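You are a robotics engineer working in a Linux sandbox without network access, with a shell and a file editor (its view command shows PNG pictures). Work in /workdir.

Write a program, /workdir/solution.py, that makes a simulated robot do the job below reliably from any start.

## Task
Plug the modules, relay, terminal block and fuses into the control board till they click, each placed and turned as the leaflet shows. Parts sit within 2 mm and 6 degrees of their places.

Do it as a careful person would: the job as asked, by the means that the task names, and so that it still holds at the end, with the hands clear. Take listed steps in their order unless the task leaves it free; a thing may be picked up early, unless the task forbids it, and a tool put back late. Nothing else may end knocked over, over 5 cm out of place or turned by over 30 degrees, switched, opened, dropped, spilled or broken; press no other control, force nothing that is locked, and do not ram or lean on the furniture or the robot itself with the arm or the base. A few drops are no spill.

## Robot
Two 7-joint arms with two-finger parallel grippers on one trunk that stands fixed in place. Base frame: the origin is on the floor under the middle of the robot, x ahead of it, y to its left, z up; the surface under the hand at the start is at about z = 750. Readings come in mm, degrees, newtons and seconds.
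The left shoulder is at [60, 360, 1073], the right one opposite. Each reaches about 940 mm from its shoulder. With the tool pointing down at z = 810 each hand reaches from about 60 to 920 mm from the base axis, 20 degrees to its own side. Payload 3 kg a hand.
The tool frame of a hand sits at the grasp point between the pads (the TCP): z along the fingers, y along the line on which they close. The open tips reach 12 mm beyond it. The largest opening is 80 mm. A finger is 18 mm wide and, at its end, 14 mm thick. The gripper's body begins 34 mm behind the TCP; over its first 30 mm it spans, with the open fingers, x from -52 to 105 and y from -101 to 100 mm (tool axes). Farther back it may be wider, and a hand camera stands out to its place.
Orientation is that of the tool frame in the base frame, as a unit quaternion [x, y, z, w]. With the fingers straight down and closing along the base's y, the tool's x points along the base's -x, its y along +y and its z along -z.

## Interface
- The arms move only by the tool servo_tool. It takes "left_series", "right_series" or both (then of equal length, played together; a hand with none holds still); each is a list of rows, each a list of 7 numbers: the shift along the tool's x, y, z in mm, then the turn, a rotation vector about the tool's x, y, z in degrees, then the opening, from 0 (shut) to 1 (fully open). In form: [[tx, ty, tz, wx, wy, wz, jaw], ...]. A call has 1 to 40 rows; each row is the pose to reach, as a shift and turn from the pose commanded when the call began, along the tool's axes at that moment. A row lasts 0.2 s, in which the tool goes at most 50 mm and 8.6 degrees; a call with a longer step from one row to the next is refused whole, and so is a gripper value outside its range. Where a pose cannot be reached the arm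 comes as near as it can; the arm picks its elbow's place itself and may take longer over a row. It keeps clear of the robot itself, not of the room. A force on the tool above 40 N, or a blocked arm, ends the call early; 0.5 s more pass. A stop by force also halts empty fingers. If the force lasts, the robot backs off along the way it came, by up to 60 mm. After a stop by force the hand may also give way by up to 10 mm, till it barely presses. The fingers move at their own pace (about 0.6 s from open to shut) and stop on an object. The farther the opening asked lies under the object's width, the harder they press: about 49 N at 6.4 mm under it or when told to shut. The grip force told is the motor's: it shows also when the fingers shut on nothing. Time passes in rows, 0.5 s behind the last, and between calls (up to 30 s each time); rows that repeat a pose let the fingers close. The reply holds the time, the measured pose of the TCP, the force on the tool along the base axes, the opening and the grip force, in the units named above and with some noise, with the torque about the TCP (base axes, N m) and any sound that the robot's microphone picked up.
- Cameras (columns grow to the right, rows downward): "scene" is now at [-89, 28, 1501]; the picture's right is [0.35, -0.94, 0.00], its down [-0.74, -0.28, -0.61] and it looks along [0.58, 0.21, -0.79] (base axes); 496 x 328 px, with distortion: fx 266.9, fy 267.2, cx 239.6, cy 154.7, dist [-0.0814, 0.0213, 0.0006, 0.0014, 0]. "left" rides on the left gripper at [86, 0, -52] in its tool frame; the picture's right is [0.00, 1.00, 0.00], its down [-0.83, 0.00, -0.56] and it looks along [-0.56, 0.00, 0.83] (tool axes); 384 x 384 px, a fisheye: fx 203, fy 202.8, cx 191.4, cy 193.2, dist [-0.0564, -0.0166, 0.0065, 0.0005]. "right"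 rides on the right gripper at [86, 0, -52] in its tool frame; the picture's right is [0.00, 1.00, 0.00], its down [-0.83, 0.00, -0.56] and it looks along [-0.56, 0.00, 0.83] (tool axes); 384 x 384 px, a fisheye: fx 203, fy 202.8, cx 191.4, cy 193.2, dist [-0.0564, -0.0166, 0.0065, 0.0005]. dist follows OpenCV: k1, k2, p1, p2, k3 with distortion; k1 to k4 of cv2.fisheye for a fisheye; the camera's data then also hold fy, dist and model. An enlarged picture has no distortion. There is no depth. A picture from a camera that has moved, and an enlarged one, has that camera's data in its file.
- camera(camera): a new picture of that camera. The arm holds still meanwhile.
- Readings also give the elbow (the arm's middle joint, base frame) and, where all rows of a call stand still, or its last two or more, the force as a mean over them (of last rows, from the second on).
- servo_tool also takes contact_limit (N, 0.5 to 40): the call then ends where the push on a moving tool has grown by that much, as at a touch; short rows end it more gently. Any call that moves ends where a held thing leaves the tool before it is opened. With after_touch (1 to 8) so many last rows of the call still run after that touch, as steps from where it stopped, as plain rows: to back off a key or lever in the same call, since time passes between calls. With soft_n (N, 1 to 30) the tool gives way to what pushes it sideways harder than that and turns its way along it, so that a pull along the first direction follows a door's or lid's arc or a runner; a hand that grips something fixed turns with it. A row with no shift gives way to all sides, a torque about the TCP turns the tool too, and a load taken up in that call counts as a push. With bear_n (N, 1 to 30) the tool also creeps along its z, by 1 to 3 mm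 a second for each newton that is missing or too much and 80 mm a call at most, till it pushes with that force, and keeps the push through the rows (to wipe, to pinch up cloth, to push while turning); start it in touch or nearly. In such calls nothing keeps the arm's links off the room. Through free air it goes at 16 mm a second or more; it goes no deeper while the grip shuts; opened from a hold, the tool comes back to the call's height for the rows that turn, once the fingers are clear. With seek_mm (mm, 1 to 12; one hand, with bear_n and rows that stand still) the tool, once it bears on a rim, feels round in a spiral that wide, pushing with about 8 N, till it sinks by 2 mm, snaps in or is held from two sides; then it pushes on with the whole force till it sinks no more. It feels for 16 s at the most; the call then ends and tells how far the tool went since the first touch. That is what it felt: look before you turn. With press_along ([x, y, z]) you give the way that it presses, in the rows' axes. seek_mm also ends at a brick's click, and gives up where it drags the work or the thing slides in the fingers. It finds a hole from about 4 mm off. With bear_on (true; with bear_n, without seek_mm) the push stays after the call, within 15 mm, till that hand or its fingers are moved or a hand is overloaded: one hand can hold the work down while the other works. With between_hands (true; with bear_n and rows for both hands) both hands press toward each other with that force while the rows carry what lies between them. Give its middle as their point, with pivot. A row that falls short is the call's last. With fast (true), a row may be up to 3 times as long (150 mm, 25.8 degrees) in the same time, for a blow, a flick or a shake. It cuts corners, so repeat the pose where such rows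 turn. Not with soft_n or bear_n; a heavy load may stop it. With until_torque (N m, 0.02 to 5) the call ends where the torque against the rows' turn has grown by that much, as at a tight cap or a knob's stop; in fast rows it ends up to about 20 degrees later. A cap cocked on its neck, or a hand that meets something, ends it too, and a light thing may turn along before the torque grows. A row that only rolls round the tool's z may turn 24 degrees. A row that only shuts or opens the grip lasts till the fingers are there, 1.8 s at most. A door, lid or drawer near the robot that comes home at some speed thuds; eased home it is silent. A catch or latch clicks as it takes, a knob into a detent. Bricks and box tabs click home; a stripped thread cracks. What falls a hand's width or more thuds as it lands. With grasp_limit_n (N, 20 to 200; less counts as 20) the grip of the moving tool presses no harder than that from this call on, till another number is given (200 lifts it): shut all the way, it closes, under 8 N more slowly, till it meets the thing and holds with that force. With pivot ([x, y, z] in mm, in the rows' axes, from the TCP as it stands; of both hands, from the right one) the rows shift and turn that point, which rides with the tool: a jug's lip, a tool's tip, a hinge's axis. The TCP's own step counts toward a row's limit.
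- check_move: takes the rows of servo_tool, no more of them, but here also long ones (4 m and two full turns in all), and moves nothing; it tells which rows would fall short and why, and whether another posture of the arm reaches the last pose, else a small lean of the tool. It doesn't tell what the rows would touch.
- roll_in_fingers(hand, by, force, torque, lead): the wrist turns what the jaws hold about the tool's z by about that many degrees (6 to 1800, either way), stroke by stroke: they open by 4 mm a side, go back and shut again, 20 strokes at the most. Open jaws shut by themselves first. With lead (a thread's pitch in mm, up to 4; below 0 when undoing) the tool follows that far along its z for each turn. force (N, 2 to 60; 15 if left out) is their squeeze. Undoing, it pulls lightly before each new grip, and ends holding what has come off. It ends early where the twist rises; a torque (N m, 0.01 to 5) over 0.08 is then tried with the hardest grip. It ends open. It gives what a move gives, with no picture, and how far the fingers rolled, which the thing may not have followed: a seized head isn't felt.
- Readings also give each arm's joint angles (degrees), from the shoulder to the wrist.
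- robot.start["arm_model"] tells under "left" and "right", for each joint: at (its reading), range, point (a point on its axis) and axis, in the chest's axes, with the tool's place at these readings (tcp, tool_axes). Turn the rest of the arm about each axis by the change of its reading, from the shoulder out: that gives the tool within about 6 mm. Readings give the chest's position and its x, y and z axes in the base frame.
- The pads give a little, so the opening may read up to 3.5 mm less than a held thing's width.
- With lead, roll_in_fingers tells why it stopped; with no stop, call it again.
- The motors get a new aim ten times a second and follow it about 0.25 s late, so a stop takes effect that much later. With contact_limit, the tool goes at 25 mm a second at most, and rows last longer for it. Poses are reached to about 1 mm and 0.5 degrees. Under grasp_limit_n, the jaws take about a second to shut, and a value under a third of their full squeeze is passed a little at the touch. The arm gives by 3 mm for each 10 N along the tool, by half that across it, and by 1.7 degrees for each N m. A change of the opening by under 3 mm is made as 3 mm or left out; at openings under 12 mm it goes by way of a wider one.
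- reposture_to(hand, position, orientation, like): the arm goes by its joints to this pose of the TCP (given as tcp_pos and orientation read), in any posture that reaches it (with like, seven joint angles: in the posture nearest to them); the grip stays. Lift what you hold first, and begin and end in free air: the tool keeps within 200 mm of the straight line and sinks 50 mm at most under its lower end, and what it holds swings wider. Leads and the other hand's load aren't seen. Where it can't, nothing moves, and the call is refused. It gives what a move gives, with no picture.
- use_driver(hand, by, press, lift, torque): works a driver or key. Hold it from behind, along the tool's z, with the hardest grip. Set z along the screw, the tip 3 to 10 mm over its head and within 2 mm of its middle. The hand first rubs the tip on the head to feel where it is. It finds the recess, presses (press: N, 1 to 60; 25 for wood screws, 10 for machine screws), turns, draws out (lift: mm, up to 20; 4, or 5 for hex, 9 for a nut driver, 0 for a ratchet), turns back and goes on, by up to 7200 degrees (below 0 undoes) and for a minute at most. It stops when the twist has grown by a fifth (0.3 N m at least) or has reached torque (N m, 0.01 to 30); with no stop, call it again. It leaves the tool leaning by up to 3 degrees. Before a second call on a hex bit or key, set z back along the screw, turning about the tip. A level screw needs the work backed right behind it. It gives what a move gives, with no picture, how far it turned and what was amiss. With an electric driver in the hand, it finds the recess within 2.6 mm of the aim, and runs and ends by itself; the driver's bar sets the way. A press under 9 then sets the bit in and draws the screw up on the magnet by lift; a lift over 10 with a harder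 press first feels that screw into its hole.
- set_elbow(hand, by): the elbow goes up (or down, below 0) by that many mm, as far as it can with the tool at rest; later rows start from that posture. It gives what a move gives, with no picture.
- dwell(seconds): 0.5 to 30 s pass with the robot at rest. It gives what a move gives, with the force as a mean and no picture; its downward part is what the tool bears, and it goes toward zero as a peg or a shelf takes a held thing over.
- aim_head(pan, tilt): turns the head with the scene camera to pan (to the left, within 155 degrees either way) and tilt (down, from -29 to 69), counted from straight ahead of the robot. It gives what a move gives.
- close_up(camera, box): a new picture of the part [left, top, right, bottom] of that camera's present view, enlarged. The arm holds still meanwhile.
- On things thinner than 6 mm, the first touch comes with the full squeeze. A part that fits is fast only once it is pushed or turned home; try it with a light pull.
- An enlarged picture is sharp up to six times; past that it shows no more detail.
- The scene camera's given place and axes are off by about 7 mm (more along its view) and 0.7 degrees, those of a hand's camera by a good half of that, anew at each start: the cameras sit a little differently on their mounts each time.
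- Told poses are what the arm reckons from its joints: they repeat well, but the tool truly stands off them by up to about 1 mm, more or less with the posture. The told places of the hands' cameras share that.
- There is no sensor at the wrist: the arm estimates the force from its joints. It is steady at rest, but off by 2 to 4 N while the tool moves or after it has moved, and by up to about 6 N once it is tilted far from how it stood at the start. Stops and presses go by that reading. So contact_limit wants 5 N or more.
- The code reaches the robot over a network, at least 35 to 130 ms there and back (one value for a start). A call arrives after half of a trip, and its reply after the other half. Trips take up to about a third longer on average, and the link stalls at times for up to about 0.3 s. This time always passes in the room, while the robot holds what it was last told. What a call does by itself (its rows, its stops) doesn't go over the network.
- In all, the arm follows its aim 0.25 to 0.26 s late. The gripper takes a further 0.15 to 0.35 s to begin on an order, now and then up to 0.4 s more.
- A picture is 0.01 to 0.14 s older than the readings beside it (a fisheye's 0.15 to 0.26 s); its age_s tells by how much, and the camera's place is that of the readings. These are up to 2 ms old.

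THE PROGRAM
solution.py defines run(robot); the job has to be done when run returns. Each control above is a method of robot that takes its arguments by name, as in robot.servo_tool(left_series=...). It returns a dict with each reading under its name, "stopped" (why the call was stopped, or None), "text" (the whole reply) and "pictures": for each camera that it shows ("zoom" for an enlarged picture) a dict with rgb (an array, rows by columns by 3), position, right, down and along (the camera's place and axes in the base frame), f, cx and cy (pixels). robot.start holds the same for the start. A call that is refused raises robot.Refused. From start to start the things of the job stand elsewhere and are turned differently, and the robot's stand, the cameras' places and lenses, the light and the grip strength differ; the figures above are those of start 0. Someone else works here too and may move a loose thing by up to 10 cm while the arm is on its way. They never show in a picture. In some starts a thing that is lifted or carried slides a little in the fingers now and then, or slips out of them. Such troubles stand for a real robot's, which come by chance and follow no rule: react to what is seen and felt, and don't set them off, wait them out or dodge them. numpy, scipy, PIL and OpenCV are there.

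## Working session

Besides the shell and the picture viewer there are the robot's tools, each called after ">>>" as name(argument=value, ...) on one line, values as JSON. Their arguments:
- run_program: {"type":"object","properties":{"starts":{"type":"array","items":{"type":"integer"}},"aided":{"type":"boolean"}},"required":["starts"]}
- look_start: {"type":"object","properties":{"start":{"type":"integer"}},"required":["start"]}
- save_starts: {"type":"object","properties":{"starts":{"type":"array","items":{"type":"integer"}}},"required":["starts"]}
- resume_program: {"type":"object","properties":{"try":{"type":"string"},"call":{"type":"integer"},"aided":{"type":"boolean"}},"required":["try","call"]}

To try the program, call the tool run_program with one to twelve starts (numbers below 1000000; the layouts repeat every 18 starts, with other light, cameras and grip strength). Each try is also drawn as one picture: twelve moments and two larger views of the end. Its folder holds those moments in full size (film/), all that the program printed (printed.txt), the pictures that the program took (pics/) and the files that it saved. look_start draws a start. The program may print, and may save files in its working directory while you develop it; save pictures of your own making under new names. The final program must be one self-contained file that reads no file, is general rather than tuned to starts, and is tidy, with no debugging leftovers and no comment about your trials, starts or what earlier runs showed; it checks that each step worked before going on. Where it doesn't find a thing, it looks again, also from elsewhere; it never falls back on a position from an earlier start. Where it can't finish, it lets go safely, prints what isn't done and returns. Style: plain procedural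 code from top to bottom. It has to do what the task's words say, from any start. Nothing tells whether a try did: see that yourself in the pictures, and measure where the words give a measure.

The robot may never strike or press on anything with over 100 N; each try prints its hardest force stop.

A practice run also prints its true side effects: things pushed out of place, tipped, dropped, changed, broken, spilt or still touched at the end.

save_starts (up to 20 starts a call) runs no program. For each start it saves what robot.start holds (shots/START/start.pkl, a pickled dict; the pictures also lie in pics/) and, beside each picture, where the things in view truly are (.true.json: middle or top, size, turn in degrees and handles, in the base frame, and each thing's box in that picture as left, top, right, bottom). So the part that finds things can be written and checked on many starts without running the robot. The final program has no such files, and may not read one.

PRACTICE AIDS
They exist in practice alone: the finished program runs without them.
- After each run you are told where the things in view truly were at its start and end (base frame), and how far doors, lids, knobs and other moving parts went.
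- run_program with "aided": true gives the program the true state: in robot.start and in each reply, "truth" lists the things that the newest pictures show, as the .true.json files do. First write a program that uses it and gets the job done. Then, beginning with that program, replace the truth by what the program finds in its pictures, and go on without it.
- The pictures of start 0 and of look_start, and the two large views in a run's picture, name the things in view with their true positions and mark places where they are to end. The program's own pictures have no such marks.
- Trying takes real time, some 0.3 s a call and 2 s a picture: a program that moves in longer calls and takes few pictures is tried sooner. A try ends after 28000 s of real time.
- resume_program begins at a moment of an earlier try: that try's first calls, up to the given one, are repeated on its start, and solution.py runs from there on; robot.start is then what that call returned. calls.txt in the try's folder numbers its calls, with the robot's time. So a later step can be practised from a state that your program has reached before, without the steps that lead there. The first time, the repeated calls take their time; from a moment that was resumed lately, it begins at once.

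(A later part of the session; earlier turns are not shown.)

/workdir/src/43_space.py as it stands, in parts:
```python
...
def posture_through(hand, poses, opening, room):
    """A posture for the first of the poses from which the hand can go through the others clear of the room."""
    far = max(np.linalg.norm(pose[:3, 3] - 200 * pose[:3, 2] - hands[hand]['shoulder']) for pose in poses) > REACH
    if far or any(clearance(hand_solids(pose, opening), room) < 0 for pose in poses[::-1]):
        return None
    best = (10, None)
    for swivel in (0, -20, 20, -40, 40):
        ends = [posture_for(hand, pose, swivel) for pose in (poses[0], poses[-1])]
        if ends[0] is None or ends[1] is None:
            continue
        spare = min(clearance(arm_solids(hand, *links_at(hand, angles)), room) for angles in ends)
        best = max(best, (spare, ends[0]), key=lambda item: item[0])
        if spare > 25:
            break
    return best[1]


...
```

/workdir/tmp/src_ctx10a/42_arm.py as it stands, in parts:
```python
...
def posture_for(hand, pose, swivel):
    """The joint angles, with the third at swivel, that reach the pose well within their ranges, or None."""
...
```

```bash
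cd /workdir && cat src/55_survey.py src/60_grips.py
```

```text
CREDIBLE = 0.5
STATIONS = [(-70, -45, 180), (120, -45, 180), (60, 10, 200, 90), (-20, 10, 200, -90), (-130, 20, 170), (60, 30, 170)]


def station(x, y, z, heading=0, lean=0):
    """A pose for looking down from that place over the mat, but not too near the robot."""
    point = carry(site['mat'], (x, y, z))
    return downward(heading, (max(point[0], 400), *point[1:]), (0, lean, 0))


def bodies(parts):
    return [(part['model'], part['pose']) for part in parts]


def middle_of(part):
    return carry(part['pose'], part['model']['middle'])


def seat_of(step):
    return site['board'] @ frame(shift=(*STEPS[step][1:], SOCKET_TOP))


def seat_for(part):
    """The pose in which the part is to end: in the first empty socket for its kind."""
    return seat_of([name for name, _, _ in STEPS].index(part['name'], len(site['plugged'])))


def fit_fixture(model, pose, views, mm):
    """Where the views show the board or the holder, known to within mm, and the share of its edges that agree."""
    doubt = np.diag([mm, mm, mm / 2, 0.5, 0.5, mm / 2]) ** 2
    rough = align(model, pose, views, [reach for reach in (8, 6, 5, 4, 3, 2, 1.5) if reach <= mm], doubt=doubt)[0]
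    return align(model, rough, views, (1.5, 1, 0.7), True, doubt, pose)[:2]


def board_seen():
    """Where the left hand's camera sees the board from here, or None."""
    middle, heading = site['board'][:3, 3], int(turn_of(site['board'])[2])
    view = dressed(look('left', middle, 110), bodies(site['plugged']))
    pose, agreed = fit_fixture(BOARD, site['board'], [view], 10)
    if agreed < 0.75:
        rough = flat_search(BOARD, view, middle[2], middle, 170, 2, range(heading - 8, heading + 9, 2))[0]
        pose, agreed = max((pose, agreed), fit_fixture(BOARD, rough, [view], 10), key=lambda fit: fit[1])
    say('board seen', apart(pose, site['board']), round(agreed, 2))
    return pose if agreed > 0.5 else None


def moved(view, shift):
    return dict(placed(view, shift @ view['pose']), screens=[(shift @ pose, *box) for pose, *box in view['screens']])


def find_holder(view):
    heading, middle = int(turn_of(site['mat'])[2]), carry(site['mat'], (120, 0, 0))
    pose, cost = flat_search(HOLDER, view, middle[2] + 5, middle, 280, 3, range(heading - 45, heading + 45, 3))
    pose = fit_fixture(HOLDER, nudged(pose, -5 * np.eye(6)[2]), [view], 5)[0]
    site['holders'] = [frame((0, 0, turn_of(pose)[2]), (*pose[:2, 3], middle[2]))] if cost < 1.5 else []


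def spots_in(view):
    """The places on the table where the view shows a part's colour, each with its strength and stuff."""
    places = floor_grid(site['mat'] @ frame(shift=(0, 0, 8)), np.arange(-280, 340, 2.0), np.arange(-220, 200, 2.0))
    patch = patch_of(dict(view, backdrop=fixtures() + bodies(site['plugged'])), places, 2.0)
    back, _, front, _ = (carry(inverse(border), places)[..., 1] for border in site['borders'])
    usable = (patch['screened'].reshape(back.shape) > 1000) & (back < -4) & (front < 16)
    least = np.where((np.abs(carry(inverse(site['mat']), places)[..., :2]) < (90, 70)).all(-1), 1.0, 0.5)
    spots = []
    for stuff in {model['stuff'][0] for model in MODELS.values()}:
        strength = cv2.GaussianBlur(np.maximum(patch['gain'][:, stuff].reshape(back.shape), 0) * usable, (0, 0), 2)
        peaks = (strength > least) & (strength == cv2.dilate(strength, np.ones((11, 11))))
        spots += [dict(power=power, point=at, stuff=stuff, views=[]) for power, at in zip(strength[peaks], places[peaks])]
    return spots


def overlapping(a, b):
    """Whether the two are sightings of one thing."""
    local = [carry(inverse(one['pose']), middle_of(other)) for one, other in ((a, b), (b, a))]
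    return any(((point > part['model']['low'].min(0) - 2) & (point < part['model']['high'].max(0) + 2)).all()
               for point, part in zip(local, (a, b)))


def parts_at(spots):
    """The parts that the spots' views show, the clearest first, and no more of a kind than are left to plug in."""
    wanted, fits, parts = [name for name, _, _ in STEPS[len(site['plugged']):]], [], []
    for spot, name in itertools.product(spots, set(wanted)):
        model = MODELS[name]
        if spot['views'] and model['stuff'][0] == spot['stuff']:
            known = [part['pose'] for part in site['loose'] if part['name'] == name] + [seat_for(dict(name=name))]
            known = [pose for pose in known if np.linalg.norm(pose[:3, 3] - spot['point']) < 35]
            pose, total, mean = best_pose(model, spot['point'], spot['views'], known)
            fits.append(dict(name=name, model=model, pose=pose, total=total, mean=mean))
    for part in sorted(fits, key=lambda part: -part['total']):
        if part['mean'] > CREDIBLE and part['name'] in wanted and not any(overlapping(part, other) for other in parts):
            wanted.remove(part['name'])
            parts.append(part)
    return parts


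def survey(stations):
    """Looks over the mat from the stations, and notes the holder and the loose parts."""
    wholes, spots = [], []
    for pose in stations:
        if go_to('left', pose):
            wholes.append(glance('left'))
    if wholes:
        find_holder(wholes[:2][-1])
    for spot in sorted((spot for view in wholes for spot in spots_in(view)), key=lambda spot: -spot['power']):
        if all(spot['stuff'] != other['stuff'] or np.linalg.norm(spot['point'] - other['point']) > 14 for other in spots):
            spots.append(spot)
    for pose in stations[::-1]:
        board = board_seen() if go_to('left', pose) else None
        for spot in spots if board is not None else []:
            view = moved(look('left', spot['point'], 42 if spot['stuff'] == STUFF['navy'] else 30), site['board'] @ inverse(board))
            way = unit(spot['point'] - view['pose'][:3, 3])
            if inside(view, project(view, spot['point']), 25) and np.isinf(screen_distance(view, way[None])[0]):
                spot['views'].append(dressed(view, fixtures() + bodies(site['plugged'])))
    site['loose'] = parts_at(spots)


def find_parts():
    """Surveys the mat, from more and more places while any part is missing."""
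    clear_away('right')
    for count in (2, 4, 6):
        survey([station(*place) for place in STATIONS[:count]])
        say('survey', count, [part['name'][:2] for part in site['loose']])
        if len(site['loose']) + len(site['plugged']) == len(STEPS):
            break


def get_bearings():
    """Calibrates both hands' cameras and measures the board and the mat; tells whether that worked."""
    park('right')
    if not any(go_to('left', station(x, -60, 150, 0, 25)) and calibrate('left') for x in (0, -50, 50)):
        return False
    for x in (0, 60, -60):
        board = board_seen() if go_to('left', station(x, -20, 180)) else None
        if board is not None:
            measure_site(glance('left'), frame((0, 0, turn_of(board)[2]), board[:3, 3]))
            break
    else:
        return False
    park('left')
    for place in ((190, -100, 130, 0, 25), (190, -70, 130, 180, -25), (230, -120, 130, 0, 25), (150, -80, 160, 180, -25)):
        if go_to('right', station(*place)):
            hands['right']['gain'] *= balance(glance('right'), carry(site['mat'], (60, -60, 0)))
            if calibrate('right'):
                return park('right')
    return False

# For each kind of part: how far up it the giving pads reach, how far down it the taking tips reach, and the headings
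# at which those may take it.
HOLDS = {'processor': (4.0, 0.7, (0, 180)), 'driver': (5.5, 7.5, (90, -90, 0, 180)),
         'relay': (6.0, 8.0, (0, 180, 90, -90)), 'block': (4.5, 6.5, (90, -90, 0, 180)), 'fuse': (4.8, 7.3, (0, 180))}
HOVER, NEAR = 70, 26
GENTLE, FIRM = 20, 200


def holds(part):
    return HOLDS[part['name'].split()[-1]]


def heights(part):
    return carry(part['pose'], part['model']['points'])[:, 2]


def rested(part):
    """The part set exactly on the mat, unless it lies on something higher."""
    height = heights(part).min() - site['mat'][2, 3]
    return dict(part, pose=raised(part['pose'], -height)) if height < 2.5 else part


def tip_height(pose, opening):
    return carry(pose, [(x, y * (opening / 2 + 14), 12) for x in (-9, 9) for y in (-1, 1)])[:, 2].min()


def grip_at(part, pose, use, spare):
    """The tool's pose in the part's frame, moved sideways onto the middle of what lies between the pads."""
    points = carry(inverse(pose) @ part['pose'], part['model']['points'])
    ys = points[(np.abs(points[:, 0]) < 10) & (points[:, 2] < 12.3), 1]
    ys = ys if len(ys) else points[:, 1]
    return dict(at=inverse(part['pose']) @ pose @ frame(shift=(0, (ys.max() + ys.min()) / 2, 0)), use=use,
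                width=np.ptp(ys), opening=max(np.ptp(ys) + 2 * spare, 13))


def off_the_floor(part, pose, opening):
    return raised(pose, max(0, heights(part).min() + 0.5 - tip_height(pose, opening)))


def top_grips(part, room):
    """The grips from which the left hand can plug the part in."""
    _, tip, headings = holds(part)
    grips = [grip_at(part, part['pose'] @ downward(heading, (0, 0, tip + 12)), 'plug', 5) for heading in headings]
    grips = [grip for grip in grips if plugging(seat_for(part), grip['at'], grip['width'], room) is not None]
    return grips + [dict(grip, opening=grip['opening'] - 4) for grip in grips if grip['opening'] > 17]


def side_grips(part):
    """The grips on the foot of a part that lies on its side, which leave its top free for the other hand."""
    k = np.abs(part['pose'][2, :2]).argmax()
    up, half = np.eye(3)[k] * np.sign(part['pose'][2, k]), part['model']['high'][:, k].max()
    thick = half > 4
    corner = posed([-EZ, np.cross(up, EZ), -up], up * (4 - half + 2.5 * thick) + holds(part)[0] * EZ)
    for rise, lean, spare in itertools.product((0, 3.5, 7) if thick else [0], (10, 20) if thick else [0], (5, 2.5)):
        pose = part['pose'] @ frame(shift=up * rise) @ corner @ frame((0, -lean, 0)) @ frame(shift=(9, 0, -8))
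        grip = grip_at(part, pose, 'give', spare)
        yield grip_at(part, off_the_floor(part, part['pose'] @ grip['at'], grip['opening']), 'give', spare)


def loose_grips(part):
    """Any grips that will do for moving the part, the surest first. Last come those in which a lone row of pins could
    get wedged in a pad's groove."""
    model, axes = part['model'], part['pose'][:3, :3]
    low, high = np.maximum(model['low'].min(0), (-99, -99, 0)), model['high'].max(0)
    body = carry(part['pose'], low + (high - low) * (np.indices((6, 6, 6)).reshape(3, -1).T + 0.5) / 6)
    level = axes[:, np.abs(axes[2]).argmin()]
    headings = np.degrees(np.arctan2(level[1], level[0])) + np.arange(0, 360, 10)
    upturned, scored = axes[2, 2] < -0.7, []
    for heading, tilt, lean in itertools.product(headings, (0, -15, 15), (0, -13, -25, -33, 15, 30, 43)):
        turn = downward(heading, body.mean(0)) @ frame((tilt, 0, 0)) @ frame((0, lean, 0))
        askew = np.degrees(np.arccos(np.minimum(np.abs(turn[:3, 1] @ axes), 1)))
        for along, rise in itertools.product((0, -5, 5), (0, 1.5, 5, 10)) if askew.min() < 46 else []:
            pose = raised(off_the_floor(part, turn @ frame(shift=(along, 0, -3)), 30), rise)
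            local = carry(inverse(pose), body)
            bite = ((np.abs(local[:, 0]) < 9) & (local[:, 2] < 12)).mean()
            if bite > 0.25:
                awkward = (askew + (0, 0, 25)).min() + abs(lean + 20 * upturned) / 4 + abs(tilt) / 2
                wedging = askew.argmin() == 2 and STUFF['gold'] in model['stuff'] and any((tilt, along, rise))
                scored.append((awkward + 99 * wedging - 40 * bite, pose))
    for _, pose in sorted(scored, key=lambda item: item[0]):
        yield from (grip_at(part, pose, 'move', spare) for spare in (5, 2.5))


def rooms_for(part):
    """For each hand, all that it has to keep clear of with the other arm parked."""
    return {hand: np.vstack([standing(part), widened(limb(OTHER[hand], hands[OTHER[hand]]['parked']), 15)])
            for hand in hands}


def plugging(seat, at, width, room):
    """The left arm's posture over the socket from which it can plug the part in and let go, or None."""
    return posture_through('left', [raised(seat @ at, mm) for mm in (45, 20, 0)], width + 6, room)


def reaching(hand, part, grip, room):
    """The plan by which the hand can come straight into the grip, or None."""
    way = [backed(rested(part)['pose'] @ grip['at'], mm) for mm in (HOVER, 48, NEAR, 12, 0)]
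    posture = posture_through(hand, way, grip['opening'], room)
    return None if posture is None else dict(grip, hand=hand, pose=part['pose'] @ grip['at'], posture=posture)


def direct_ways(part, rooms):
    """The hands and grips that lead on to the socket without putting the part down."""
    upright = part['pose'][2, 2]
    if upright > 0.85:
        yield from (('left', grip) for grip in top_grips(part, rooms['left']))
    elif abs(upright) < 0.7:
        yield from (('right', grip) for grip in side_grips(rested(part)))


def moving_ways(part):
    for grip in loose_grips(rested(part)):
        yield from ((hand, grip) for hand in ('right', 'left'))


def first_plan(part, ways, rooms, like=None):
    """The plan for the first of the ways that has room and has not just failed, or None. With like, only ways much
    like that plan count, and they may pass a little closer to things."""
    for hand, grip in ways:
        pose = part['pose'] @ grip['at']
        if like and ((hand, grip['use']) != (like['hand'], like['use']) or not close(pose, like['pose'], 15, 15)):
            continue
        if not any(close(pose, failed, 5, 15) for failed in site['spurned']):
            plan = reaching(hand, part, grip, widened(rooms[hand], -1.2 if like else 0))
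            if plan is not None:
                return plan
    return None


def plan_pick(part, like=None):
    rooms = rooms_for(part)
    return first_plan(part, itertools.chain(direct_ways(part, rooms), moving_ways(part)), rooms, like)


def plan_move(part, like=None):
    return first_plan(part, moving_ways(part), rooms_for(part), like)


def plan_taking(part, grips, giver, like=None):
    """The left hand's plan for taking the part out of the right one, whose links are given, or None."""
    room = np.vstack([standing(), arm_solids('right', *giver), widened(hand_solids(giver[2], gap('right')), -2.5)])
    return first_plan(part, [('left', grip) for grip in grips], {'left': room}, like)


def plan_offering(part, held):
    """The right arm's posture in which it offers the part, low over the mat, or None."""
    rooms = rooms_for(part)
    grips = top_grips(part, rooms['left'])
    places = itertools.product((80, 110), (-110, -60), (100, 150, 50, 200, 0))
    for (z, y, x), swing, lean in itertools.product(places, (0, -25, 25), (45, 55)):
        pose = frame((0, 0, swing), carry(site['mat'], (x, y, z))) @ downward(90, lean=(lean, 0, 0))
        posture = posture_through('right', [pose, backed(pose, 60)], 34, rooms['right'])
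        if posture is not None and plan_taking(dict(part, pose=pose @ held), grips, links_at('right', posture)):
            return posture
    return None


def elbow_room(place, room):
    """How far the nearest thing on the table is from a place on it, up to 60 mm."""
    return clearance(rod(place + 5 * EZ, place + 20 * EZ, 30)[None], room[1:]) + 30


def free_places(part, room):
    """The places on the mat with room for the part, first those that suit both arms and are far from its edges."""
    places = floor_grid(site['mat'], np.arange(-200, 241, 20.0), np.arange(-145, 100, 15.0)).reshape(-1, 3)
    left, right = (np.linalg.norm((places - hands[hand]['shoulder'])[:, :2], axis=1) for hand in ('left', 'right'))
    cost = np.linalg.norm(places - carry(site['mat'], (130, -115, 0)), axis=1)
    cost += 2 * np.maximum(right - 720, 0) + 3 * np.maximum(370 - left, 0) * (part['pose'][2, 2] > 0.7)
    spare = np.array([elbow_room(place, room) for place in places]) - part['model']['radius']
    inward = -np.max([carry(inverse(border), places)[:, 1] for border in site['borders'][1:]], axis=0)
    cost += 4 * np.maximum(20 - spare, 0) + 3 * np.maximum(65 - inward, 0)
    return [places[k] for k in cost.argsort() if spare[k] > 6][:25]


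def handy(part, rooms):
    """Whether the part could be taken straight on toward its socket, even if it lay a little otherwise."""
    variants = (dict(part, pose=nudged(part['pose'], np.array([mm, 0, 0, 0, 0, mm]))) for mm in (0, -5, 5))
    return all(first_plan(variant, itertools.islice(direct_ways(variant, rooms), 2), rooms) for variant in variants)


def plan_setting_down(hand, part, held):
    """A new place from which the part can be picked up properly: the posture over it and the tool's pose there, or
    None. A part that stands on its head is laid down tipped, so that it settles on its side."""
    rooms = rooms_for(part)
    tips = (65, 50, 0) if part['pose'][2, 2] < -0.7 else (0,)
    turns = (0, 45, -45, 90, -90, 135, -135, 180)
    for fussy, tip, place, turn in itertools.product((True, False), tips, free_places(part, rooms[hand]), turns):
        laid = dict(part, pose=frame((0, 0, turn)) @ part['pose'] @ inverse(held) @ frame((0, tip, 0)) @ held)
        laid['pose'][:3, 3] += place - (*middle_of(laid)[:2], heights(laid).min())
        pose = laid['pose'] @ inverse(held)
        if close(laid['pose'], part['pose'], 40, 30) or (fussy and not handy(laid, rooms)):
            continue
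        posture = posture_through(hand, [raised(pose, mm) for mm in (NEAR, 45, 4)], gap(hand) + 10, rooms[hand])
        if posture is not None:
            return posture, pose
    return None


def open_ways(part, room):
    """The level shifts by which the part can slide without meeting anything, those that end in the open first."""
    scored = []
    for length, heading in itertools.product((25, 45, 65), range(0, 360, 15)):
        shift = carry(frame((0, 0, heading)), length * EX)
        spare = [clearance(solids(frame(shift=share * shift + 3 * EZ) @ part['pose'], *bounds(part['model']), 0), room[1:])
                 for share in np.linspace(0, 1, 6)]
        end = np.r_[(middle_of(part) + shift)[:2], site['mat'][2, 3]]
        inward = -max(carry(inverse(border), end)[1] for border in site['borders'])
        if min(spare) > min(spare[0], 0) - 1 and inward > 25:
            scored.append((min(elbow_room(end, room), 35) + min(inward, 90) / 2 + spare[-1] / 10, shift))
    return [shift for _, shift in sorted(scored, key=lambda item: -item[0])[:6]]


def dragging_ways(part, rooms):
    """The hands and poses in which a fingertip can bear on the part's top and draw it into the open. The jaws are
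    ajar, so that nothing gets wedged between them."""
    top, shifts = np.r_[middle_of(part)[:2], heights(part).max()], open_ways(part, rooms['left'])
    tilts, leans = (0, -13, 13, -20, 20, -26, 26, -31, 31, -36, 36), (0, -15, 15, -23, -28, -32, -35, 30, 40, 47, 52, 56)
    slants = sorted(itertools.product(tilts, leans), key=np.linalg.norm) if shifts else []
    for (tilt, lean), ahead in itertools.product(slants, (0, 5)):
        tip = frame(shift=(8.5 * np.sign(lean), -15 * np.sign(tilt) if tilt else 9, -12))
        slanted = frame((tilt, 0, 0)) @ frame((0, lean, 0)) @ tip
        poses = [downward(heading, top + ahead * unit(shifts[0])) @ slanted for heading in range(0, 360, 10)]
        poses = [pose for pose in poses if clearance(hand_solids(pose, 4), rooms['left']) >= 0]
        for pose, shift, hand in itertools.product(poses, shifts, hands):
            drawn = [frame(shift=share * shift) @ pose for share in (0, 0.5, 1)]
            if posture_through(hand, drawn, 4, rooms[hand]) is not None:
                yield hand, dict(at=inverse(part['pose']) @ pose, use='drag', opening=4, shift=shift)


def plan_drag(part, like=None):
    rooms = rooms_for(part)
    return first_plan(part, dragging_ways(rested(part), rooms), rooms, like)


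def in_the_way(part):
    """Whether the part lies on the board, or where the parts plugged in would leave no way to grip it."""
    beyond = (np.abs(carry(inverse(site['board']), middle_of(part))[:2]) - (85, 55)).max()
    if beyond < 0 or beyond > 50:
        return beyond < 0
    filled = [solids(seat_of(step), *bounds(MODELS[STEPS[step][0]]), 3) for step in range(len(STEPS))]
    return not first_plan(part, moving_ways(part), {hand: np.vstack([room, *filled])
                                                    for hand, room in rooms_for(part).items()})
```

```bash
cd /workdir && cat src/70_work.py src/90_run.py
```

```text
def say(*words):
    pass


def view_part(hand, part):
    """An enlarged view of the part, with the things round it marked as known."""
    near = [other for other in site['loose'] + site['plugged']
            if other is not part and np.linalg.norm(middle_of(other) - middle_of(part)) < 90]
    return dressed(look(hand, middle_of(part), part['model']['radius'] + 10), fixtures() + bodies(near))


def locate(hand, part):
    """Takes a close look at the part and sets its pose by that; tells whether it is there at all. Under glare its
    colours fail, and then its edges have to show it just where it was expected."""
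    model, view = part['model'], view_part(hand, part)
    found, _, mean = best_pose(model, middle_of(part), [view], [part['pose']])
    patches = [patch_of(view, *grid_round(view, middle_of(part), model['radius'] + 10, 150))]
    starts = [part['pose'], found]
    fits = [tracked(model, start, view) for start in starts + [twins(model, start)[2] for start in starts]]
    worth = [evidence(model, pose, patches)[1] + 3 * agreement(model, pose, view) for pose in fits]
    pose = fits[np.argmax(np.array(worth) + (0.05, 0, 0, 0))]
    say('locate', apart(pose, part['pose']), 'm%.1f a%.2f' % (mean, agreement(model, pose, view)), 'low %.1f tilt %.0f' % (heights(dict(part, pose=pose)).min() - site['mat'][2, 3], np.degrees(np.arccos(pose[2, 2]))))
    there = mean > CREDIBLE or (agreement(model, pose, view) > 0.38 and close(pose, part['pose'], 5, 10))
    if there:
        part.update(pose=pose, view=view)
    return there


def reads_upright(part):
    """Whether the rating printed on a fuse, a thin 1 and then a fuller digit, runs along the part's x axis."""
    xs = np.linspace(-5, 5, 51)
    top = floor_grid(part['pose'] @ frame(shift=bounds(part['model'])[1] * EZ), xs, np.linspace(-1.4, 1.4, 9))
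    white = sample(part['view'], project(part['view'], top)).min(2)
    ink = (white > (white.min() + white.max()) / 2).mean(0)
    inked = xs[ink >= 0.2 * ink.max()]
    return ink @ (xs - (inked.min() + inked.max()) / 2) > 0


def holding(plan):
    """Whether the fingers stand as far apart as the plan's grip should make them."""
    width = gap(plan['hand'])
    return max(1.5, 0 if plan['use'] == 'move' else plan['width'] - 4) < width < plan['width'] + 2


def gripped(part, plan):
    """The part's pose in the frame of the tool, whose pads have squared and centred it."""
    planned = inverse(plan['at'])
    return nudged(planned, apart(inverse(tool(plan['hand'])) @ part['pose'], planned) * (1, 0, 1, 0, 1, 0))


def back_off(hand, mm):
    glide(hand, backed(tool(hand), mm))


def feel_to(hand, pose, creep=0):
    """Goes to the pose or to a touch, creeping over the last so many mm. It tries twice, as the felt force may jump
    in free air."""
    way = tool(hand)[:3, 3] - pose[:3, 3]
    if 0 < creep < np.linalg.norm(way) - 2:
        glide(hand, frame(shift=creep * unit(way)) @ pose, contact_limit=9)
    return any(glide(hand, pose, 1.6 if creep else 35, contact_limit=limit) for limit in (7, 8))


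def clear_away(hand):
    """Parks the hand, first drawing it back if it is down among things."""
    for _ in range(3):
        if park(hand):
            return True
        glide(hand, raised(backed(tool(hand), 25), 15), contact_limit=15)
    return False


def carry_to(hand, goal):
    """Takes a held part to a posture, drawing back farther first if no way leads there; tells whether it got there."""
    if goal is None or travel(hand, goal):
        return goal is not None
    back_off(hand, 28)
    return gap(hand) > 1.5 and travel(hand, goal)


def approach(part, planner, alone=True):
    """Brings a hand close to the part, looking and planning anew on the way; gives the plan, or None."""
    plan = planner(part)
    for _ in range(4):
        if plan is None:
            say('no plan')
            return None
        hand = plan['hand']
        say('plan', hand, plan['use'], lean_and_heading(hand, plan['pose']), round(plan.get('width', 0), 1), carry(inverse(site['mat']), middle_of(part)))
        if (alone and not clear_away(OTHER[hand])) or not travel(hand, plan['posture']):
            say('no way')
            site['spurned'] += [plan['pose']] * alone
            clear_away(hand)
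            return None
        set_jaw(hand, plan['opening'])
        if not locate(hand, part):
            site['spurned'] += [plan['pose']] * alone
            return None
        plan = planner(part, plan) or planner(part)
        if plan is None or plan['hand'] != hand or not close(backed(plan['pose'], HOVER), tool(hand), 20, 18):
            continue
        hands[hand]['jaw'] = plan['opening']
        feel_to(hand, backed(plan['pose'], NEAR))
        found = locate(hand, part)
        plan = planner(part, plan) if found else None
        if plan is not None and close(backed(plan['pose'], NEAR), tool(hand), 10, 12):
            return plan
        back_off(hand, HOVER - NEAR)
        plan = planner(part) if found else None
    return None


def close_on(part, plan):
    """Slides the open fingers round the part, down to the floor if it is low, and shuts them. Draws back and tells
    so if they do not hold it."""
    hand, pose = plan['hand'], plan['pose']
    low = plan['use'] != 'plug' and tip_height(pose, plan['opening']) < heights(part).min() + 1
    if abs(hands[hand]['jaw'] - plan['opening']) > 1.5:
        set_jaw(hand, plan['opening'])
    glide(hand, backed(pose, 20), contact_limit=12)
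    feel_to(hand, backed(pose, -2.5 * low), 7 * low)
    say('down', apart(tool(hand), pose), 'low' * bool(low), live['now']['stopped'] and 'stop')
    if close(tool(hand), pose, 4, 3):
        set_jaw(hand, 0, grasp_limit_n=GENTLE)
        say('gap', gap(hand), round(plan['width'], 1))
        if holding(plan):
            return True
        set_jaw(hand, plan['opening'])
    back_off(hand, 50)
    return False


def wipe_off(hand, low):
    """Rubs the open fingers on the mat, upright at that pose, to strip off a part that hangs on a pad by its pins."""
    upright = downward(lean_and_heading(hand, low)[3], (*low[:2, 3], site['mat'][2, 3] + 12))
    if posture_through(hand, [raised(upright, 40), upright], gap(hand) + 20, widened(standing(), -1)) is None:
        return
    glide(hand, raised(upright, 35))
    feel_to(hand, raised(upright, -3))
    strokes = [tool(hand) @ frame(shift=(0, y, 0)) for y in (0, 0, 0, 5, 10, 5, 0, -5, -10, -5, 0, 0)]
    act('servo_tool', **{hand + '_series': rows_for(hand, strokes)}, bear_n=28)
    say('wiped', apart(tool(hand), upright), live['now']['stopped'])
    back_off(hand, 50)


def set_down(hand, part, held):
    """Lays the part, turned as its pose has it, on a free place of the mat and lets go; tells whether it lies there."""
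    plan = plan_setting_down(hand, part, held) if gap(hand) > 1.5 else None
    arrived = plan is not None and carry_to(hand, plan[0])
    if arrived:
        glide(hand, raised(plan[1], 14))
    if gap(hand) > 1.5:
        feel_to(hand, raised(tool(hand), site['mat'][2, 3] - 4 - heights(dict(part, pose=tool(hand) @ held)).min()), 9)
    carried, low = gap(hand) > 1.5, tool(hand)
    part = dict(part, pose=low @ held)
    site['spurned'] += [low] * (not arrived)
    say('set down' if carried else 'LOST', carry(inverse(site['mat']), tool(hand)[:3, 3]), gap(hand), plan is None and 'unplanned')
    set_jaw(hand, gap(hand) + 12)
    back_off(hand, 50)
    if carried and locate(hand, part):
        site['loose'].append(part)
        return True
    if carried:
        wipe_off(hand, low)
    return False


def is_fuse(part):
    return part['name'].endswith('fuse')


def squared(part, offered):
    """A fuse's pose as it is offered. Seen end on, it shows neither its pitch nor its place along its length, so these
    are taken from the giver's pads, allowing for the mismatch between the arms that the other parts have shown."""
    head, along = bounds(part['model'])[1] * EZ, offered[:3, 0] * np.sign(offered[:3, 0] @ part['pose'][:3, 0])
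    twist = np.degrees(np.cross(part['pose'][:3, 0], along))
    if np.linalg.norm(twist) > 7 or not site['mismatches']:
        return part['pose']
    pose = nudged(part['pose'] @ frame(shift=head), np.r_[0, 0, 0, twist])
    ray = unit(pose[:3, 3] - part['view']['pose'][:3, 3])
    miss = (carry(offered, head) + np.median(site['mismatches'], axis=0) - pose[:3, 3]) @ along
    say('squared', twist, round(miss, 1))
    return frame(shift=ray * np.clip(miss / (ray @ along), -4, 4)) @ pose @ frame(shift=-head)


def hand_over(part, held):
    """Passes the part from the right hand to the left; gives the left's plan and the part's pose in it, or None."""
    if not carry_to('right', plan_offering(part, held)):
        say('not offered')
        return None
    offered = tool('right') @ held
    grips, part = top_grips(part, standing()), dict(part, pose=offered)

    def planner(part, like=None):
        # The two arms' reckonings differ a little, so the giver is taken to stand where the part is seen.
        giver = frame(shift=np.clip(apart(part['pose'], offered)[:3], -3, 3)) @ tool('right')
        links = (*links_at('right', joints('right'))[:2], giver)
        leaned = dict(part, pose=nudged(part['pose'], np.r_[0, 0, 0, 4 * giver[:3, 1]]))
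        return plan_taking(part, grips, links, like) or plan_taking(leaned, grips, links, like)

    for _ in range(2):
        plan = approach(part, planner, alone=False) if gap('right') > 1.5 else None
        if plan is not None and close_on(part, plan):
            say('offered off', apart(part['pose'], offered))
            if is_fuse(part):
                part['pose'] = squared(part, offered)
            else:
                site['mismatches'].append(apart(part['pose'], offered)[:3])
            held = gripped(part, plan)
            set_jaw('right', gap('right') + 12)
            back_off('right', 60)
            clear_away('right')
            if is_fuse(part) and not reads_upright(part):
                turned = held @ frame((0, 0, 180))
                say('turned')
                held = held if plugging(seat_for(part), inverse(turned), plan['width'], standing()) is None else turned
            return plan, held
    clear_away('left')
    return None


def in_hand(part, held):
    """Where the left hand's camera shows the part to be between the pads, in which it may have slid, or None."""
    model = part['model']
    view = look('left', carry(tool('left') @ held, model['middle']), model['radius'] + 8)
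    axes = np.kron(np.eye(2), view['tool'][:3, :3])
    doubt = axes @ np.diag([0.15, 0.5, 2, 3, 0.3, 1.5] if is_fuse(part) else [0.4, 0.5, 2, 2, 4, 1.5]) ** 2 @ axes.T
    slides = [(0, 0), (0, 3), (0, -3)] + [(4, 0), (-4, 0)] * (not is_fuse(part))
    fits = [tracked(model, view['tool'] @ frame(shift=(x, 0, z)) @ held, view, doubt) for x, z in slides]
    agreed = np.array([agreement(model, pose, view) for pose in fits])
    best = np.argmax(agreed + 0.04 * (np.arange(len(fits)) == 0))
    say('held', apart(inverse(view['tool']) @ fits[best], held), 'a%.2f' % agreed[best], best)
    return inverse(view['tool']) @ fits[best] if agreed[best] > 0.25 else None


def pin_length(part):
    return -bounds(part['model'])[0][2]


def entered(part, pose, seat, slack=0):
    """Whether the part in that pose has its pins in the right holes. A fuse fits both ways round, and has no wrong
    holes beside the right ones."""
    fuse = is_fuse(part)
    off = apart(pose @ frame((0, 0, 180 * (fuse and pose[:3, 0] @ seat[:3, 0] < 0))), seat)
    return (np.linalg.norm(off[:2]) < (3 if fuse else 1.6) + slack and off[2] < pin_length(part) + 0.7 + slack
            and np.linalg.norm(off[3:]) < 7 + slack)


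def seat_seen(part, pose, seat):
    """Where the left hand's camera shows the part's seat to be, past the part in that pose."""
    socket = inverse(site['board']) @ seat_for(part)
    view = dressed(look('left', seat[:3, 3], 45), bodies(site['plugged']) + [(part['model'], pose)])
    board, agreed = fit_fixture(BOARD, seat @ inverse(socket), [view], 3)
    say('board', apart(board @ socket, seat), round(agreed, 2))
    return board @ socket if agreed > 0.6 else seat


def shift_shut(shift):
    """Shifts the pose that the shut left hand aims at along the tool's axes; tells why it was stopped, if it was."""
    return act('servo_tool', left_series=[[*map(float, share * shift), 0, 0, 0, 0] for share in (0.5, 1, 1)])['stopped']


def push_down(aim, free, stroke):
    """Pushes down with the left hand, harder step by step, and ends with a firm stroke of so many mm unless the part
    has clicked home by then. The arm bends aside under the load, so each step steers it back over the aim; it leaves
    off if the tool strays all the same. free is the force that is read in free air."""
    start, gone, strays = tool('left'), np.zeros(3), []
    for _ in range(12):
        strays.append((tool('left')[:3, 3] - aim - 0.13 * (force('left') - free))[:2])
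        if np.linalg.norm(strays[-1]) > max(2.5, np.linalg.norm(strays[0]) + 1):
            say('STRAYED')
            break
        bend = np.clip((strays[-1] - strays[0] - gone[:2]) / max(-gone[2], 3), -0.4, 0.4)
        last = np.linalg.norm(force('left')) > 30
        shift = np.r_[-bend, -1] * (stroke if last else 2.6) - np.r_[strays[-1], 0]
        gone += shift
        stopped = shift_shut(shift @ start[:3, :3])
        say('press', force('left') - free, tool('left')[:3, 3] - aim, live['clicked'], stopped and 'stop')
        if stopped:
            return
        if last or (live['clicked'] and np.linalg.norm(force('left')) > 23):
            break
    shift_shut((tool('left')[:3, 3] - start[:3, 3] - gone) @ start[:3, :3])


def ease_in(part, goal):
    """Feels the held part's pins lightly into the mouths of their holes, and pushes it straight on toward the tool's
    goal pose if it has found the right ones."""
    free, deep = force('left'), pin_length(part) - 1
    feel_to('left', raised(goal, 2), 9)
    say('felt', apart(tool('left'), goal))
    sank = apart(tool('left'), goal)[2] < deep
    if not sank:
        reply = act('servo_tool', left_series=[[0.0] * 7] * 3, bear_n=9, seek_mm=2)
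        sank = 'sank' in (reply['stopped'] or '') or apart(tool('left'), goal)[2] < deep
        say('sought', apart(tool('left'), goal), sank, live['now'].get('the left tool went since the first touch'))
    off = carry(inverse(goal), tool('left')[:3, 3])
    if sank and np.linalg.norm(off[:2]) < (3 if is_fuse(part) else 2.2):
        push_down(carry(goal, off * EX), free, 9)


def insert(part, held, plan):
    """Brings the held part over its socket, aims by eye and plugs it in. Gives the seat as seen from there once the
    part has clicked or stands too deep to fall over, or None."""
    seat, pins = seat_for(part), pin_length(part)
    if not carry_to('left', plugging(seat, inverse(held), plan['width'], widened(standing(), -1.2))):
        say('no way to socket')
        return None
    for offset in (0, 0, 1.2, -1.2):
        glide('left', raised(seat, pins + 12) @ inverse(held))
        set_jaw('left', 0, grasp_limit_n=FIRM)
        held = in_hand(part, held) if holding(plan) else None
        if held is None or plugging(seat, inverse(held), plan['width'], widened(standing(), -2)) is None:
            say('badly held')
            break
        seat = seat_seen(part, tool('left') @ held, seat)
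        goal = seat @ inverse(held) @ frame(shift=offset * EX)
        for height in (5, 1.5):
            glide('left', raised(goal, pins + height))
        live['clicked'] = False
        ease_in(part, goal)
        say('seek', apart(tool('left') @ held, seat), live['clicked'])
        pushed = None if live['clicked'] or not holding(plan) else in_hand(part, held)
        held = held if pushed is None else pushed
        deep = pushed is not None and apart(tool('left') @ held, seat)[2] < pins - 2.7
        if live['clicked'] or (deep and entered(part, tool('left') @ held, seat)):
            return seat
        glide('left', raised(tool('left'), 12))
    set_jaw('left', 0, grasp_limit_n=GENTLE)
    glide('left', raised(tool('left'), 30))
    return None


def press_home(part, seat, stroke, home):
    """Presses on the top of a part that stands in its socket with the shut fingertips, and less hard if it has
    clicked home before and lies low. Tells whether it has clicked, now or before."""
    over, model = tool('left'), part['model']
    top = model['high'][np.abs(model['low'] + model['high'])[:, 0] < 20, 2].max()
    set_jaw('left', 0)
    live['clicked'], free = False, force('left')
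    feel_to('left', posed(over[:3, :3].T, carry(seat, (2, 0, top + 11))), 9)
    low = carry(inverse(seat) @ tool('left'), 12 * EZ)[2] < top + 0.8
    say('touch', round(carry(inverse(seat) @ tool('left'), 12 * EZ)[2] - top, 1))
    push_down(tool('left')[:3, 3], free, 0 if low and home else stroke)
    glide('left', over)
    return live['clicked'] or home


def make_fast(part, seat, home):
    """Looks whether the part under the left hand stands in its socket, presses it down unless it has clicked and is
    seen to be right home, and notes it as plugged in; tells whether it is. A part that lies low and stays silent
    under repeated firm presses was home already."""
    for presses, stroke in enumerate((9, 12, 12, None)):
        if not locate('left', part) or not entered(part, part['pose'], seat, 2.5 * home):
            break
        height = apart(part['pose'], seat)[2]
        if (home and height < (3 if presses else 1.2)) or (presses > 1 and height < 2):
            site['plugged'].append(dict(part, pose=seat_for(part)))
            site['loose'] = [other for other in site['loose'] if other is not part]
            return True
        home = stroke is not None and press_home(part, seat, stroke, home)
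    say('NOT SEATED')
    return False


def plug_in(part, held, plan):
    """Plugs the held part in, lets go, and sees to it that it sits; tells whether the hand is rid of it."""
    seat = insert(part, held, plan)
    if seat is None:
        return False
    set_jaw('left', gap('left') + 8)
    glide('left', raised(tool('left'), 35))
    site['loose'].append(dict(part, pose=seat))
    make_fast(site['loose'][-1], seat, live['clicked'])
    glide('left', raised(tool('left'), 25))
    return True


def lift(plan):
    """Lifts what the fingers have shut on. Lets go of it and tells so if it is fixed."""
    hand, start = plan['hand'], tool(plan['hand'])
    glide(hand, backed(start, 14), contact_limit=30)
    fixed = close(tool(hand), start, 6, 8) and gap(hand) > 1.5
    if fixed:
        say('FIXED')
        set_jaw(hand, gap(hand) + 6)
    glide(hand, backed(start, 50 if fixed else NEAR))
    return not fixed


def advance(part, planner):
    """Takes the part one stage on: into its socket if it is gripped for that, else to a better place. Tells whether
    its place is known afterwards."""
    plan = approach(part, planner)
    if plan is None:
        return False
    if plan['use'] == 'plug' and entered(part, part['pose'], seat_for(part), 3):
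        if make_fast(part, seat_seen(part, part['pose'], seat_for(part)), False):
            back_off('left', 35)
            return True
    held = gripped(part, plan) if close_on(part, plan) else None
    if held is None or not lift(plan):
        site['spurned'].append(plan['pose'])
        return False
    site.update(loose=[other for other in site['loose'] if other is not part], spurned=[])
    taken = hand_over(part, held) if plan['use'] == 'give' and holding(plan) else None
    if taken:
        plan, held = taken
    if plan['use'] == 'plug':
        part = dict(part, pose=seat_for(part))
    return (plan['use'] == 'plug' and holding(plan) and plug_in(part, held, plan)) or set_down(plan['hand'], part, held)


def drag(part):
    """Draws a part that cannot be gripped where it lies into the open, under a fingertip. It has to be looked for
    again afterwards, so this tells that its place is not known."""
    plan = approach(part, plan_drag)
    if plan is not None:
        hand = plan['hand']
        glide(hand, raised(plan['pose'], 7), contact_limit=12)
        press = float(np.clip(force(hand)[2] + 5, 2, 12))
        feel_to(hand, raised(plan['pose'], -5), 12)
        say('drag', apart(tool(hand), plan['pose']), plan['shift'], press, force(hand))
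        drawn = [frame(shift=share * plan['shift']) @ tool(hand) for share in np.linspace(0, 1, 12)]
        act('servo_tool', **{hand + '_series': rows_for(hand, drawn)}, bear_n=press,
            press_along=(-tool(hand)[2, :3]).tolist())
        say('dragged', apart(tool(hand), plan['pose']), live['now']['stopped'], force(hand))
        glide(hand, raised(tool(hand), 7))
        back_off(hand, 60)
    site['spurned'] = []
    return False


def move_on(part):
    """Brings a part out of a tight place, by gripping or else by dragging; tells whether its place is known then."""
    return advance(part, plan_move) if plan_move(part) else drag(part)


def work_on(name):
    """Does the next thing toward plugging in a part of that name; tells whether all places are still known."""
    parts = [part for part in site['loose'] if part['name'] == name]
    parts.sort(key=lambda part: (not entered(part, part['pose'], seat_for(part), 3),
                                 np.linalg.norm(middle_of(part) - hands['right']['shoulder'])))
    if not parts:
        say('not seen')
        return False
    for part in parts:
        if plan_pick(part):
            return advance(part, plan_pick)
    for other in site['loose']:
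        if other is not parts[0] and np.linalg.norm(middle_of(other) - middle_of(parts[0])) < 50 and plan_move(other):
            say('neighbour', other['name'])
            return advance(other, plan_move)
    return drag(parts[0])
def assemble():
    """Frees the parts that lie in the way, then plugs in one part after the other in the leaflet's order."""
    find_parts()
    for _ in range(5):
        part = next(filter(in_the_way, site['loose']), None)
        say('===== in the way', part and part['name'])
        if part is None:
            break
        if not move_on(part):
            find_parts()
    for done, (name, *_) in enumerate(STEPS):
        unseen = 0
        for _ in range(14):
            live['tag'] = '%d %s' % (done, name)
            say('=====', name, round(live['now']['clock']))
            if not work_on(name):
                find_parts()
            unseen += all(part['name'] != name for part in site['loose'])
            if len(site['plugged']) > done or unseen > 2:
                break
        if len(site['plugged']) == done:
            return


def run(robot):
    set_up(robot)
    if find_board() and get_bearings():
        assemble()
        clear_away('right')
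        clear_away('left')
    else:
        print('The board was not found, or the cameras could not be checked.')
    undone = [name for name, _, _ in STEPS[len(site['plugged']):]]
    print('Not plugged in: ' + ', '.join(undone) if undone else 'All parts are plugged in.')
```

```bash
cd /workdir && cat tmp/h2.py tmp/h9.py tmp/h10.py; cat tmp/t_log.py tmp/t_say.py; cat tmp/off.py
```

```text
exec(open('/workdir/tmp/off.py').read())
L=int(sys.argv[1]); name=sys.argv[2]; filled=int(sys.argv[3]); zone=sys.argv[4]
world(L); site['loose']=[]; site['plugged']=[dict(name=n,model=MODELS[n],pose=seat_of(k)) for k,(n,_,_) in enumerate(STEPS[:filled])]
M=MODELS[name]
def drop(x,y,rng):
    for _ in range(30):
        side=[(90,0,0),(-90,0,0),(0,90,0),(0,-90,0)][rng.integers(2 if 'fuse' in name or 'term' in name else 4)]
        if name=='processor': side=[(0,0,0),(180,0,0)][rng.integers(2)]
        p=dict(name=name,model=M,pose=frame((0,0,rng.uniform(0,360)))@frame(side))
        base=17 if abs(x)<85 and abs(y)<55 else 0
        p['pose'][:3,3]+=carry(site['mat'],(x,y,base+0.3))-(*middle_of(p)[:2],heights(p).min())
        room=np.vstack([solids(pose,m['low'],m['high'],0) for m,pose in fixtures()+bodies(site['plugged'])]+[solids(site['borders'][1],(-1500,35,-800),(1500,400,1500),0),solids(site['borders'][0]@frame((-26,0,0)),(-900,0,-100),(900,400,900),0)])
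        if clearance(solids(p['pose'],M['low'],M['high'],0),room)>=0: return p
def job(a):
    x,y=a; p=drop(x,y,np.random.default_rng(int(x*1000+y+10**6)))
    if p is None: return '.'
    site['loose']=[p]; plan=plan_pick(p)
    if plan: return {'give':'g','plug':'p','move':'m'}[plan['use']]
    return 'D' if plan_drag(p) else 'X'
xs,ys={'wall':((-250,-240,-230,-220,-205,-190,-170,-140,-60,60,150,220),(115,100,85,70,50,20,-40,-100,-150,-175)),'all':((-255,-235,-210,-170,-120,-60,0,60,120,180,240,280),(125,105,85,72,40,-20,-80,-150,-190)),'board':(range(-78,80,12),range(48,-50,-12))}[zone]
t=time.time()
with Pool(2) as p: R=p.map(job,[(x,y) for y in ys for x in xs],1)
print([ (carry(inverse(site['mat']),b[:3,3]).round(0).tolist()[:2], round(turn_of(b)[2])) for b in site['borders']], list(xs),'%.0fs'%(time.time()-t))
for k,y in enumerate(ys): print('%5d'%y,' '.join(R[k*len(xs):(k+1)*len(xs)]))
exec(open('/workdir/tmp/off.py').read())
def revive(run,layout):
    world(layout); S=pickle.load(open(f'/workdir/runs/{run}/log.pkl','rb'))['site']
    site.update(S)
    for p in site['loose']+site['plugged']: p['model']=MODELS[p['name']]
    site['spurned']=[]
if __name__=='__main__':
    revive('038_start60',6); inv=inverse(site['mat'])
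    for b in site['borders']: print((inv@b)[:2,3],turn_of(inv@b)[2].round(1))
    part=[p for p in site['loose'] if p['name']=='purple driver'][0]; print(carry(inv,middle_of(part)),part['pose'][:3,:3])
    room=standing(part); print('open',open_ways(part))
    top=np.r_[middle_of(part)[:2],heights(part).max()]; best=[]
    for tilt,lean,heading in itertools.product(range(-40,41,10),range(-35,61,10),range(0,360,15)):
        pose=downward(heading,top)@frame((tilt,0,0))@frame((0,lean,0)); pose=pose@frame(shift=(8.5*np.sign(lean),-15*np.sign(tilt) if tilt else 9,-12))
        c=clearance(hand_solids(pose,4),room)
        if c>-3:
            a=[(clearance(arm_solids('left',*links_at('left',q)),room),sw) for sw in (0,-20,20,-40,40,-60,60) for q in [posture_for('left',pose,sw)] if q is not None]
            best.append((round(c,1),tilt,lean,heading,max(a,default=(None,))))
    for b in sorted(best,key=lambda b:-min(b[0]+10,b[4][0] or -99))[:15]: print(b)
exec(open('/workdir/tmp/h2.py').read().split("def job")[0])
print(np.array(hands['left']['model']['range']).T)
src=open('/workdir/src/42_arm.py').read(); src=src[src.index('def posture_for'):src.index('def swing_to')].replace('posture_for','raw_for').replace("return angles if (np","return angles if 1 or (np")
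exec(src)
for x,y in ((-220,20),(-219,67)):
  p=drop(x,y,np.random.default_rng(int(x*1000+y+10**6))); site['loose']=[p]; room=standing(p); rooms=rooms_for(p)
  top=np.r_[middle_of(p)[:2],heights(p).max()]; R=[]
  for tilt,lean,heading in itertools.product(range(-40,41,5),(-23,-26,-29,-32,-35,40,44,47,50,53,56),range(0,360,5)):
        pose=downward(heading,top+(-4,-3,0))@frame((tilt,0,0))@frame((0,lean,0))@frame(shift=(8.5*np.sign(lean),-15*np.sign(tilt) if tilt else 9,-12))
        R.append((round(clearance(hand_solids(pose,4),room),1),tilt,lean,heading,pose))
  for c,t,l,h,pose in sorted(R,key=lambda r:-r[0])[:5]:
    H=hand_solids(pose,4)
    print(c,t,l,h,[round(clearance(H,room[k:k+1])) for k in range(4)],[round(clearance(H[k:k+1],room)) for k in (0,1,9,10)],[(sw,round(clearance(arm_solids('left',*links_at('left',q)),room))) for sw in (0,-20,20,-40,40,-60) for q in [posture_for('left',pose,sw)] if q is not None],raw_for('left',pose,0))
import pickle, time
LOG, TXT = [], []
_view_of, _act = view_of, act
def view_of(hand, picture):
    v = _view_of(hand, picture)
    if picture is not hands[hand]['lens'] or not LOG:
        LOG.append(dict({k: v[k] for k in ('f', 'centre', 'tool', 'screens', 'dist') if k in v}, hand=hand, tag=live.get('tag'), raw=picture['rgb'], gain=hands[hand]['gain'],
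                        mount=hands[hand]['mount'], fix=hands[hand]['fix'], gap=gap(hand), clock=live['now']['clock']))
    return v
def act(control, **kw):
    r = _act(control, **kw); TXT.append((live.get('tag'), control, {k: v for k, v in kw.items() if 'series' not in k}, r['text'])); return r
def save(**extra):
    keep = {k: ([{a: b for a, b in p.items() if a != 'model'} for p in v] if k in ('loose', 'plugged') else v) for k, v in site.items()}
    pickle.dump(dict(log=LOG, txt=TXT, site=keep, **extra), open('log.pkl', 'wb'))
np.set_printoptions(precision=2, suppress=True, linewidth=170)
SAID=[]
def say(*words):
    SAID.append(' '.join(np.array2string(w,precision=1,suppress_small=True,separator=',').replace(' ','') if isinstance(w,np.ndarray) else str(w) for w in words))
_run=run
def run(robot):
    live['tag']='first'; t=time.process_time()
    try: _run(robot)
    finally:
        open('said.txt','w').write('\n'.join(SAID)+'\n'); save()
    print('plugged',len(site['plugged']),'cpu',round(time.process_time()-t))
exec(open('/workdir/tmp/s6.py').read().split("def support")[0])
import time
if not os.path.exists('/workdir/tmp/poses.pkl'):
    R=pickle.load(open('/workdir/tmp/cands.pkl','rb')); out=[]
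    for res in R:
        L=[]
        for t,C in res:
            good=[c for c in C if (lambda e:e[0]<7 and abs(e[1])<12 and abs(e[2])<15)(wrong(t,c[0]))] or C
            pose=max(good,key=lambda c:c[1])[0]; M=MODELS[SHORT[t['name']]]
            L.append((SHORT[t['name']],nudged(pose,np.r_[np.array(t['centre'])-carry(pose,M['middle']),0,0,0]),len(good)<len(C)))
        out.append(L)
    pickle.dump(out,open('/workdir/tmp/poses.pkl','wb'))
POSES=pickle.load(open('/workdir/tmp/poses.pkl','rb'))
class Fake:
    class Refused(Exception): pass
    def reposture_to(s,hand,position,orientation,like):
        n=dict(live['now']); n[hand+'_tcp_pos']=position; n[hand+'_orientation']=orientation; n[hand+'_joint angles']=like; n['stopped']=None; s.n+=1; return n
def world(s):
    r=Fake(); r.n=0; r.start=pickle.load(open(f'/workdir/shots/{s}/start.pkl','rb')); set_up(r)
    d=registered(s); V=tagged(d,'whole'); measure_site(V[1],d['board']); site['plugged']=[]; site['loose']=[]; find_holder(V[1])
    site['loose']=[dict(name=n,model=MODELS[n],pose=p) for n,p,_ in POSES[s]]
    for h in ('right','left'):
        assert park(h); hands[h]['parked']=joints(h)
    return r
def tell(part,plan):
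    if plan is None: return 'NONE'
    T=part['pose']@plan['at']; lh=lean_and_heading(plan['hand'],T)
    a=np.degrees(np.arccos(min(1,np.abs(plan["at"][:3,1]).max())))
    return plan['hand'][0]+plan['use'][0]+('' if plan['use']!='move' and np.linalg.norm(lh[:2])<15 else '[l%d a%d%s]'%(np.linalg.norm(lh[:2]),a,'XYZ'[np.abs(plan['at'][:3,1]).argmax()]))
```

```bash
cd /workdir && python3 - <<'P'
import re
f='src/43_space.py'; s=open(f).read()
s=s.replace("""    for swivel in (0, -20, 20, -40, 40):
        ends = [posture_for(hand, pose, swivel) for pose in (poses[0], poses[-1])]
""","""    for swivel in (0, -20, 20, -40, 40, -60):
        ends = [posture_for(hand, pose, swivel) for pose in (poses[0], poses[-1])]
""").replace("""        if spare > 25:
            break
    return best[1]""","""        if spare > 25 or (swivel == 40 and spare > 10):
            break
    return best[1]""")
open(f,'w').write(s)
P
python3 tmp/h10.py 2>&1 | tail -14
```

```text
Traceback (most recent call last):
  File "/workdir/tmp/h10.py", line 1, in <module>
    exec(open('/workdir/tmp/h2.py').read().split("def job")[0])
    ~~~~^^^^^^^^^^^^^^^^^^^^^^^^^^^^^^^^^^^^^^^^^^^^^^^^^^^^^^^
  File "<string>", line 2, in <module>
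IndexError: list index out of range
```

```bash
cd /workdir && time python3 tmp/h10.py 6 'purple driver' 3 wall 2>&1 | tail -14
```

```text
[[-164.  -99. -164.    6. -164.  -33. -209.]
 [ 164.   99.  164.  174.  164.  179.  119.]]
5.4 25 -26 110 [7, 5, 30, 30] [5, 17, 7, 8] [] [-19.28  28.57   0.   127.74 -92.02  26.31 182.97]
4.8 25 -26 105 [7, 5, 30, 30] [7, 15, 7, 5] [] [-20.19  28.54   0.   127.75 -97.81  23.94 183.38]
4.1 -25 -29 65 [6, 4, 30, 8] [4, 21, 6, 17] [(0, 30), (-20, 30), (20, 13), (-40, 30), (40, -38), (-60, 30)] [-13.47  30.44   0.   123.93 -61.43  43.95  97.55]
4.1 -20 44 295 [5, 4, 30, 13] [5, 23, 4, 9] [(0, 30), (-20, 30), (20, 22), (-40, 30), (40, -32), (-60, 18)] [ -9.78  33.2    0.   121.51 -71.98  50.6   -5.81]
4.0 0 -29 90 [12, 5, 30, 18] [18, 17, 4, 5] [(-40, 30), (-60, 30)] [-18.05  28.42   0.   128.25 -65.68  30.38 131.9 ]
5.0 30 -23 110 [5, 5, 30, 5] [5, 15, 9, 5] [(-60, 30)] [-18.72  31.83   0.   121.24 -95.9   23.76 187.64]
3.9 30 -26 100 [4, 5, 30, 6] [4, 16, 16, 5] [(-40, 30), (-60, 30)] [ -19.19   31.88    0.    121.04 -105.93   22.04  188.58]
3.9 30 -26 105 [4, 9, 30, 5] [4, 18, 13, 9] [(-40, 30), (-60, 30)] [-18.24  31.82   0.   121.32 -99.75  24.71 187.61]
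3.7 30 -26 110 [4, 9, 30, 4] [4, 19, 4, 13] [(-60, 30)] [-17.25  31.88   0.   121.3  -93.81  27.41 186.96]
2.4 30 -29 90 [2, 6, 30, 10] [2, 17, 7, 6] [(-40, 30)] [ -19.51   31.96    0.    120.66 -117.47   20.49  191.29]
real	0m9.388s
user	0m9.340s
sys	0m0.125s
```

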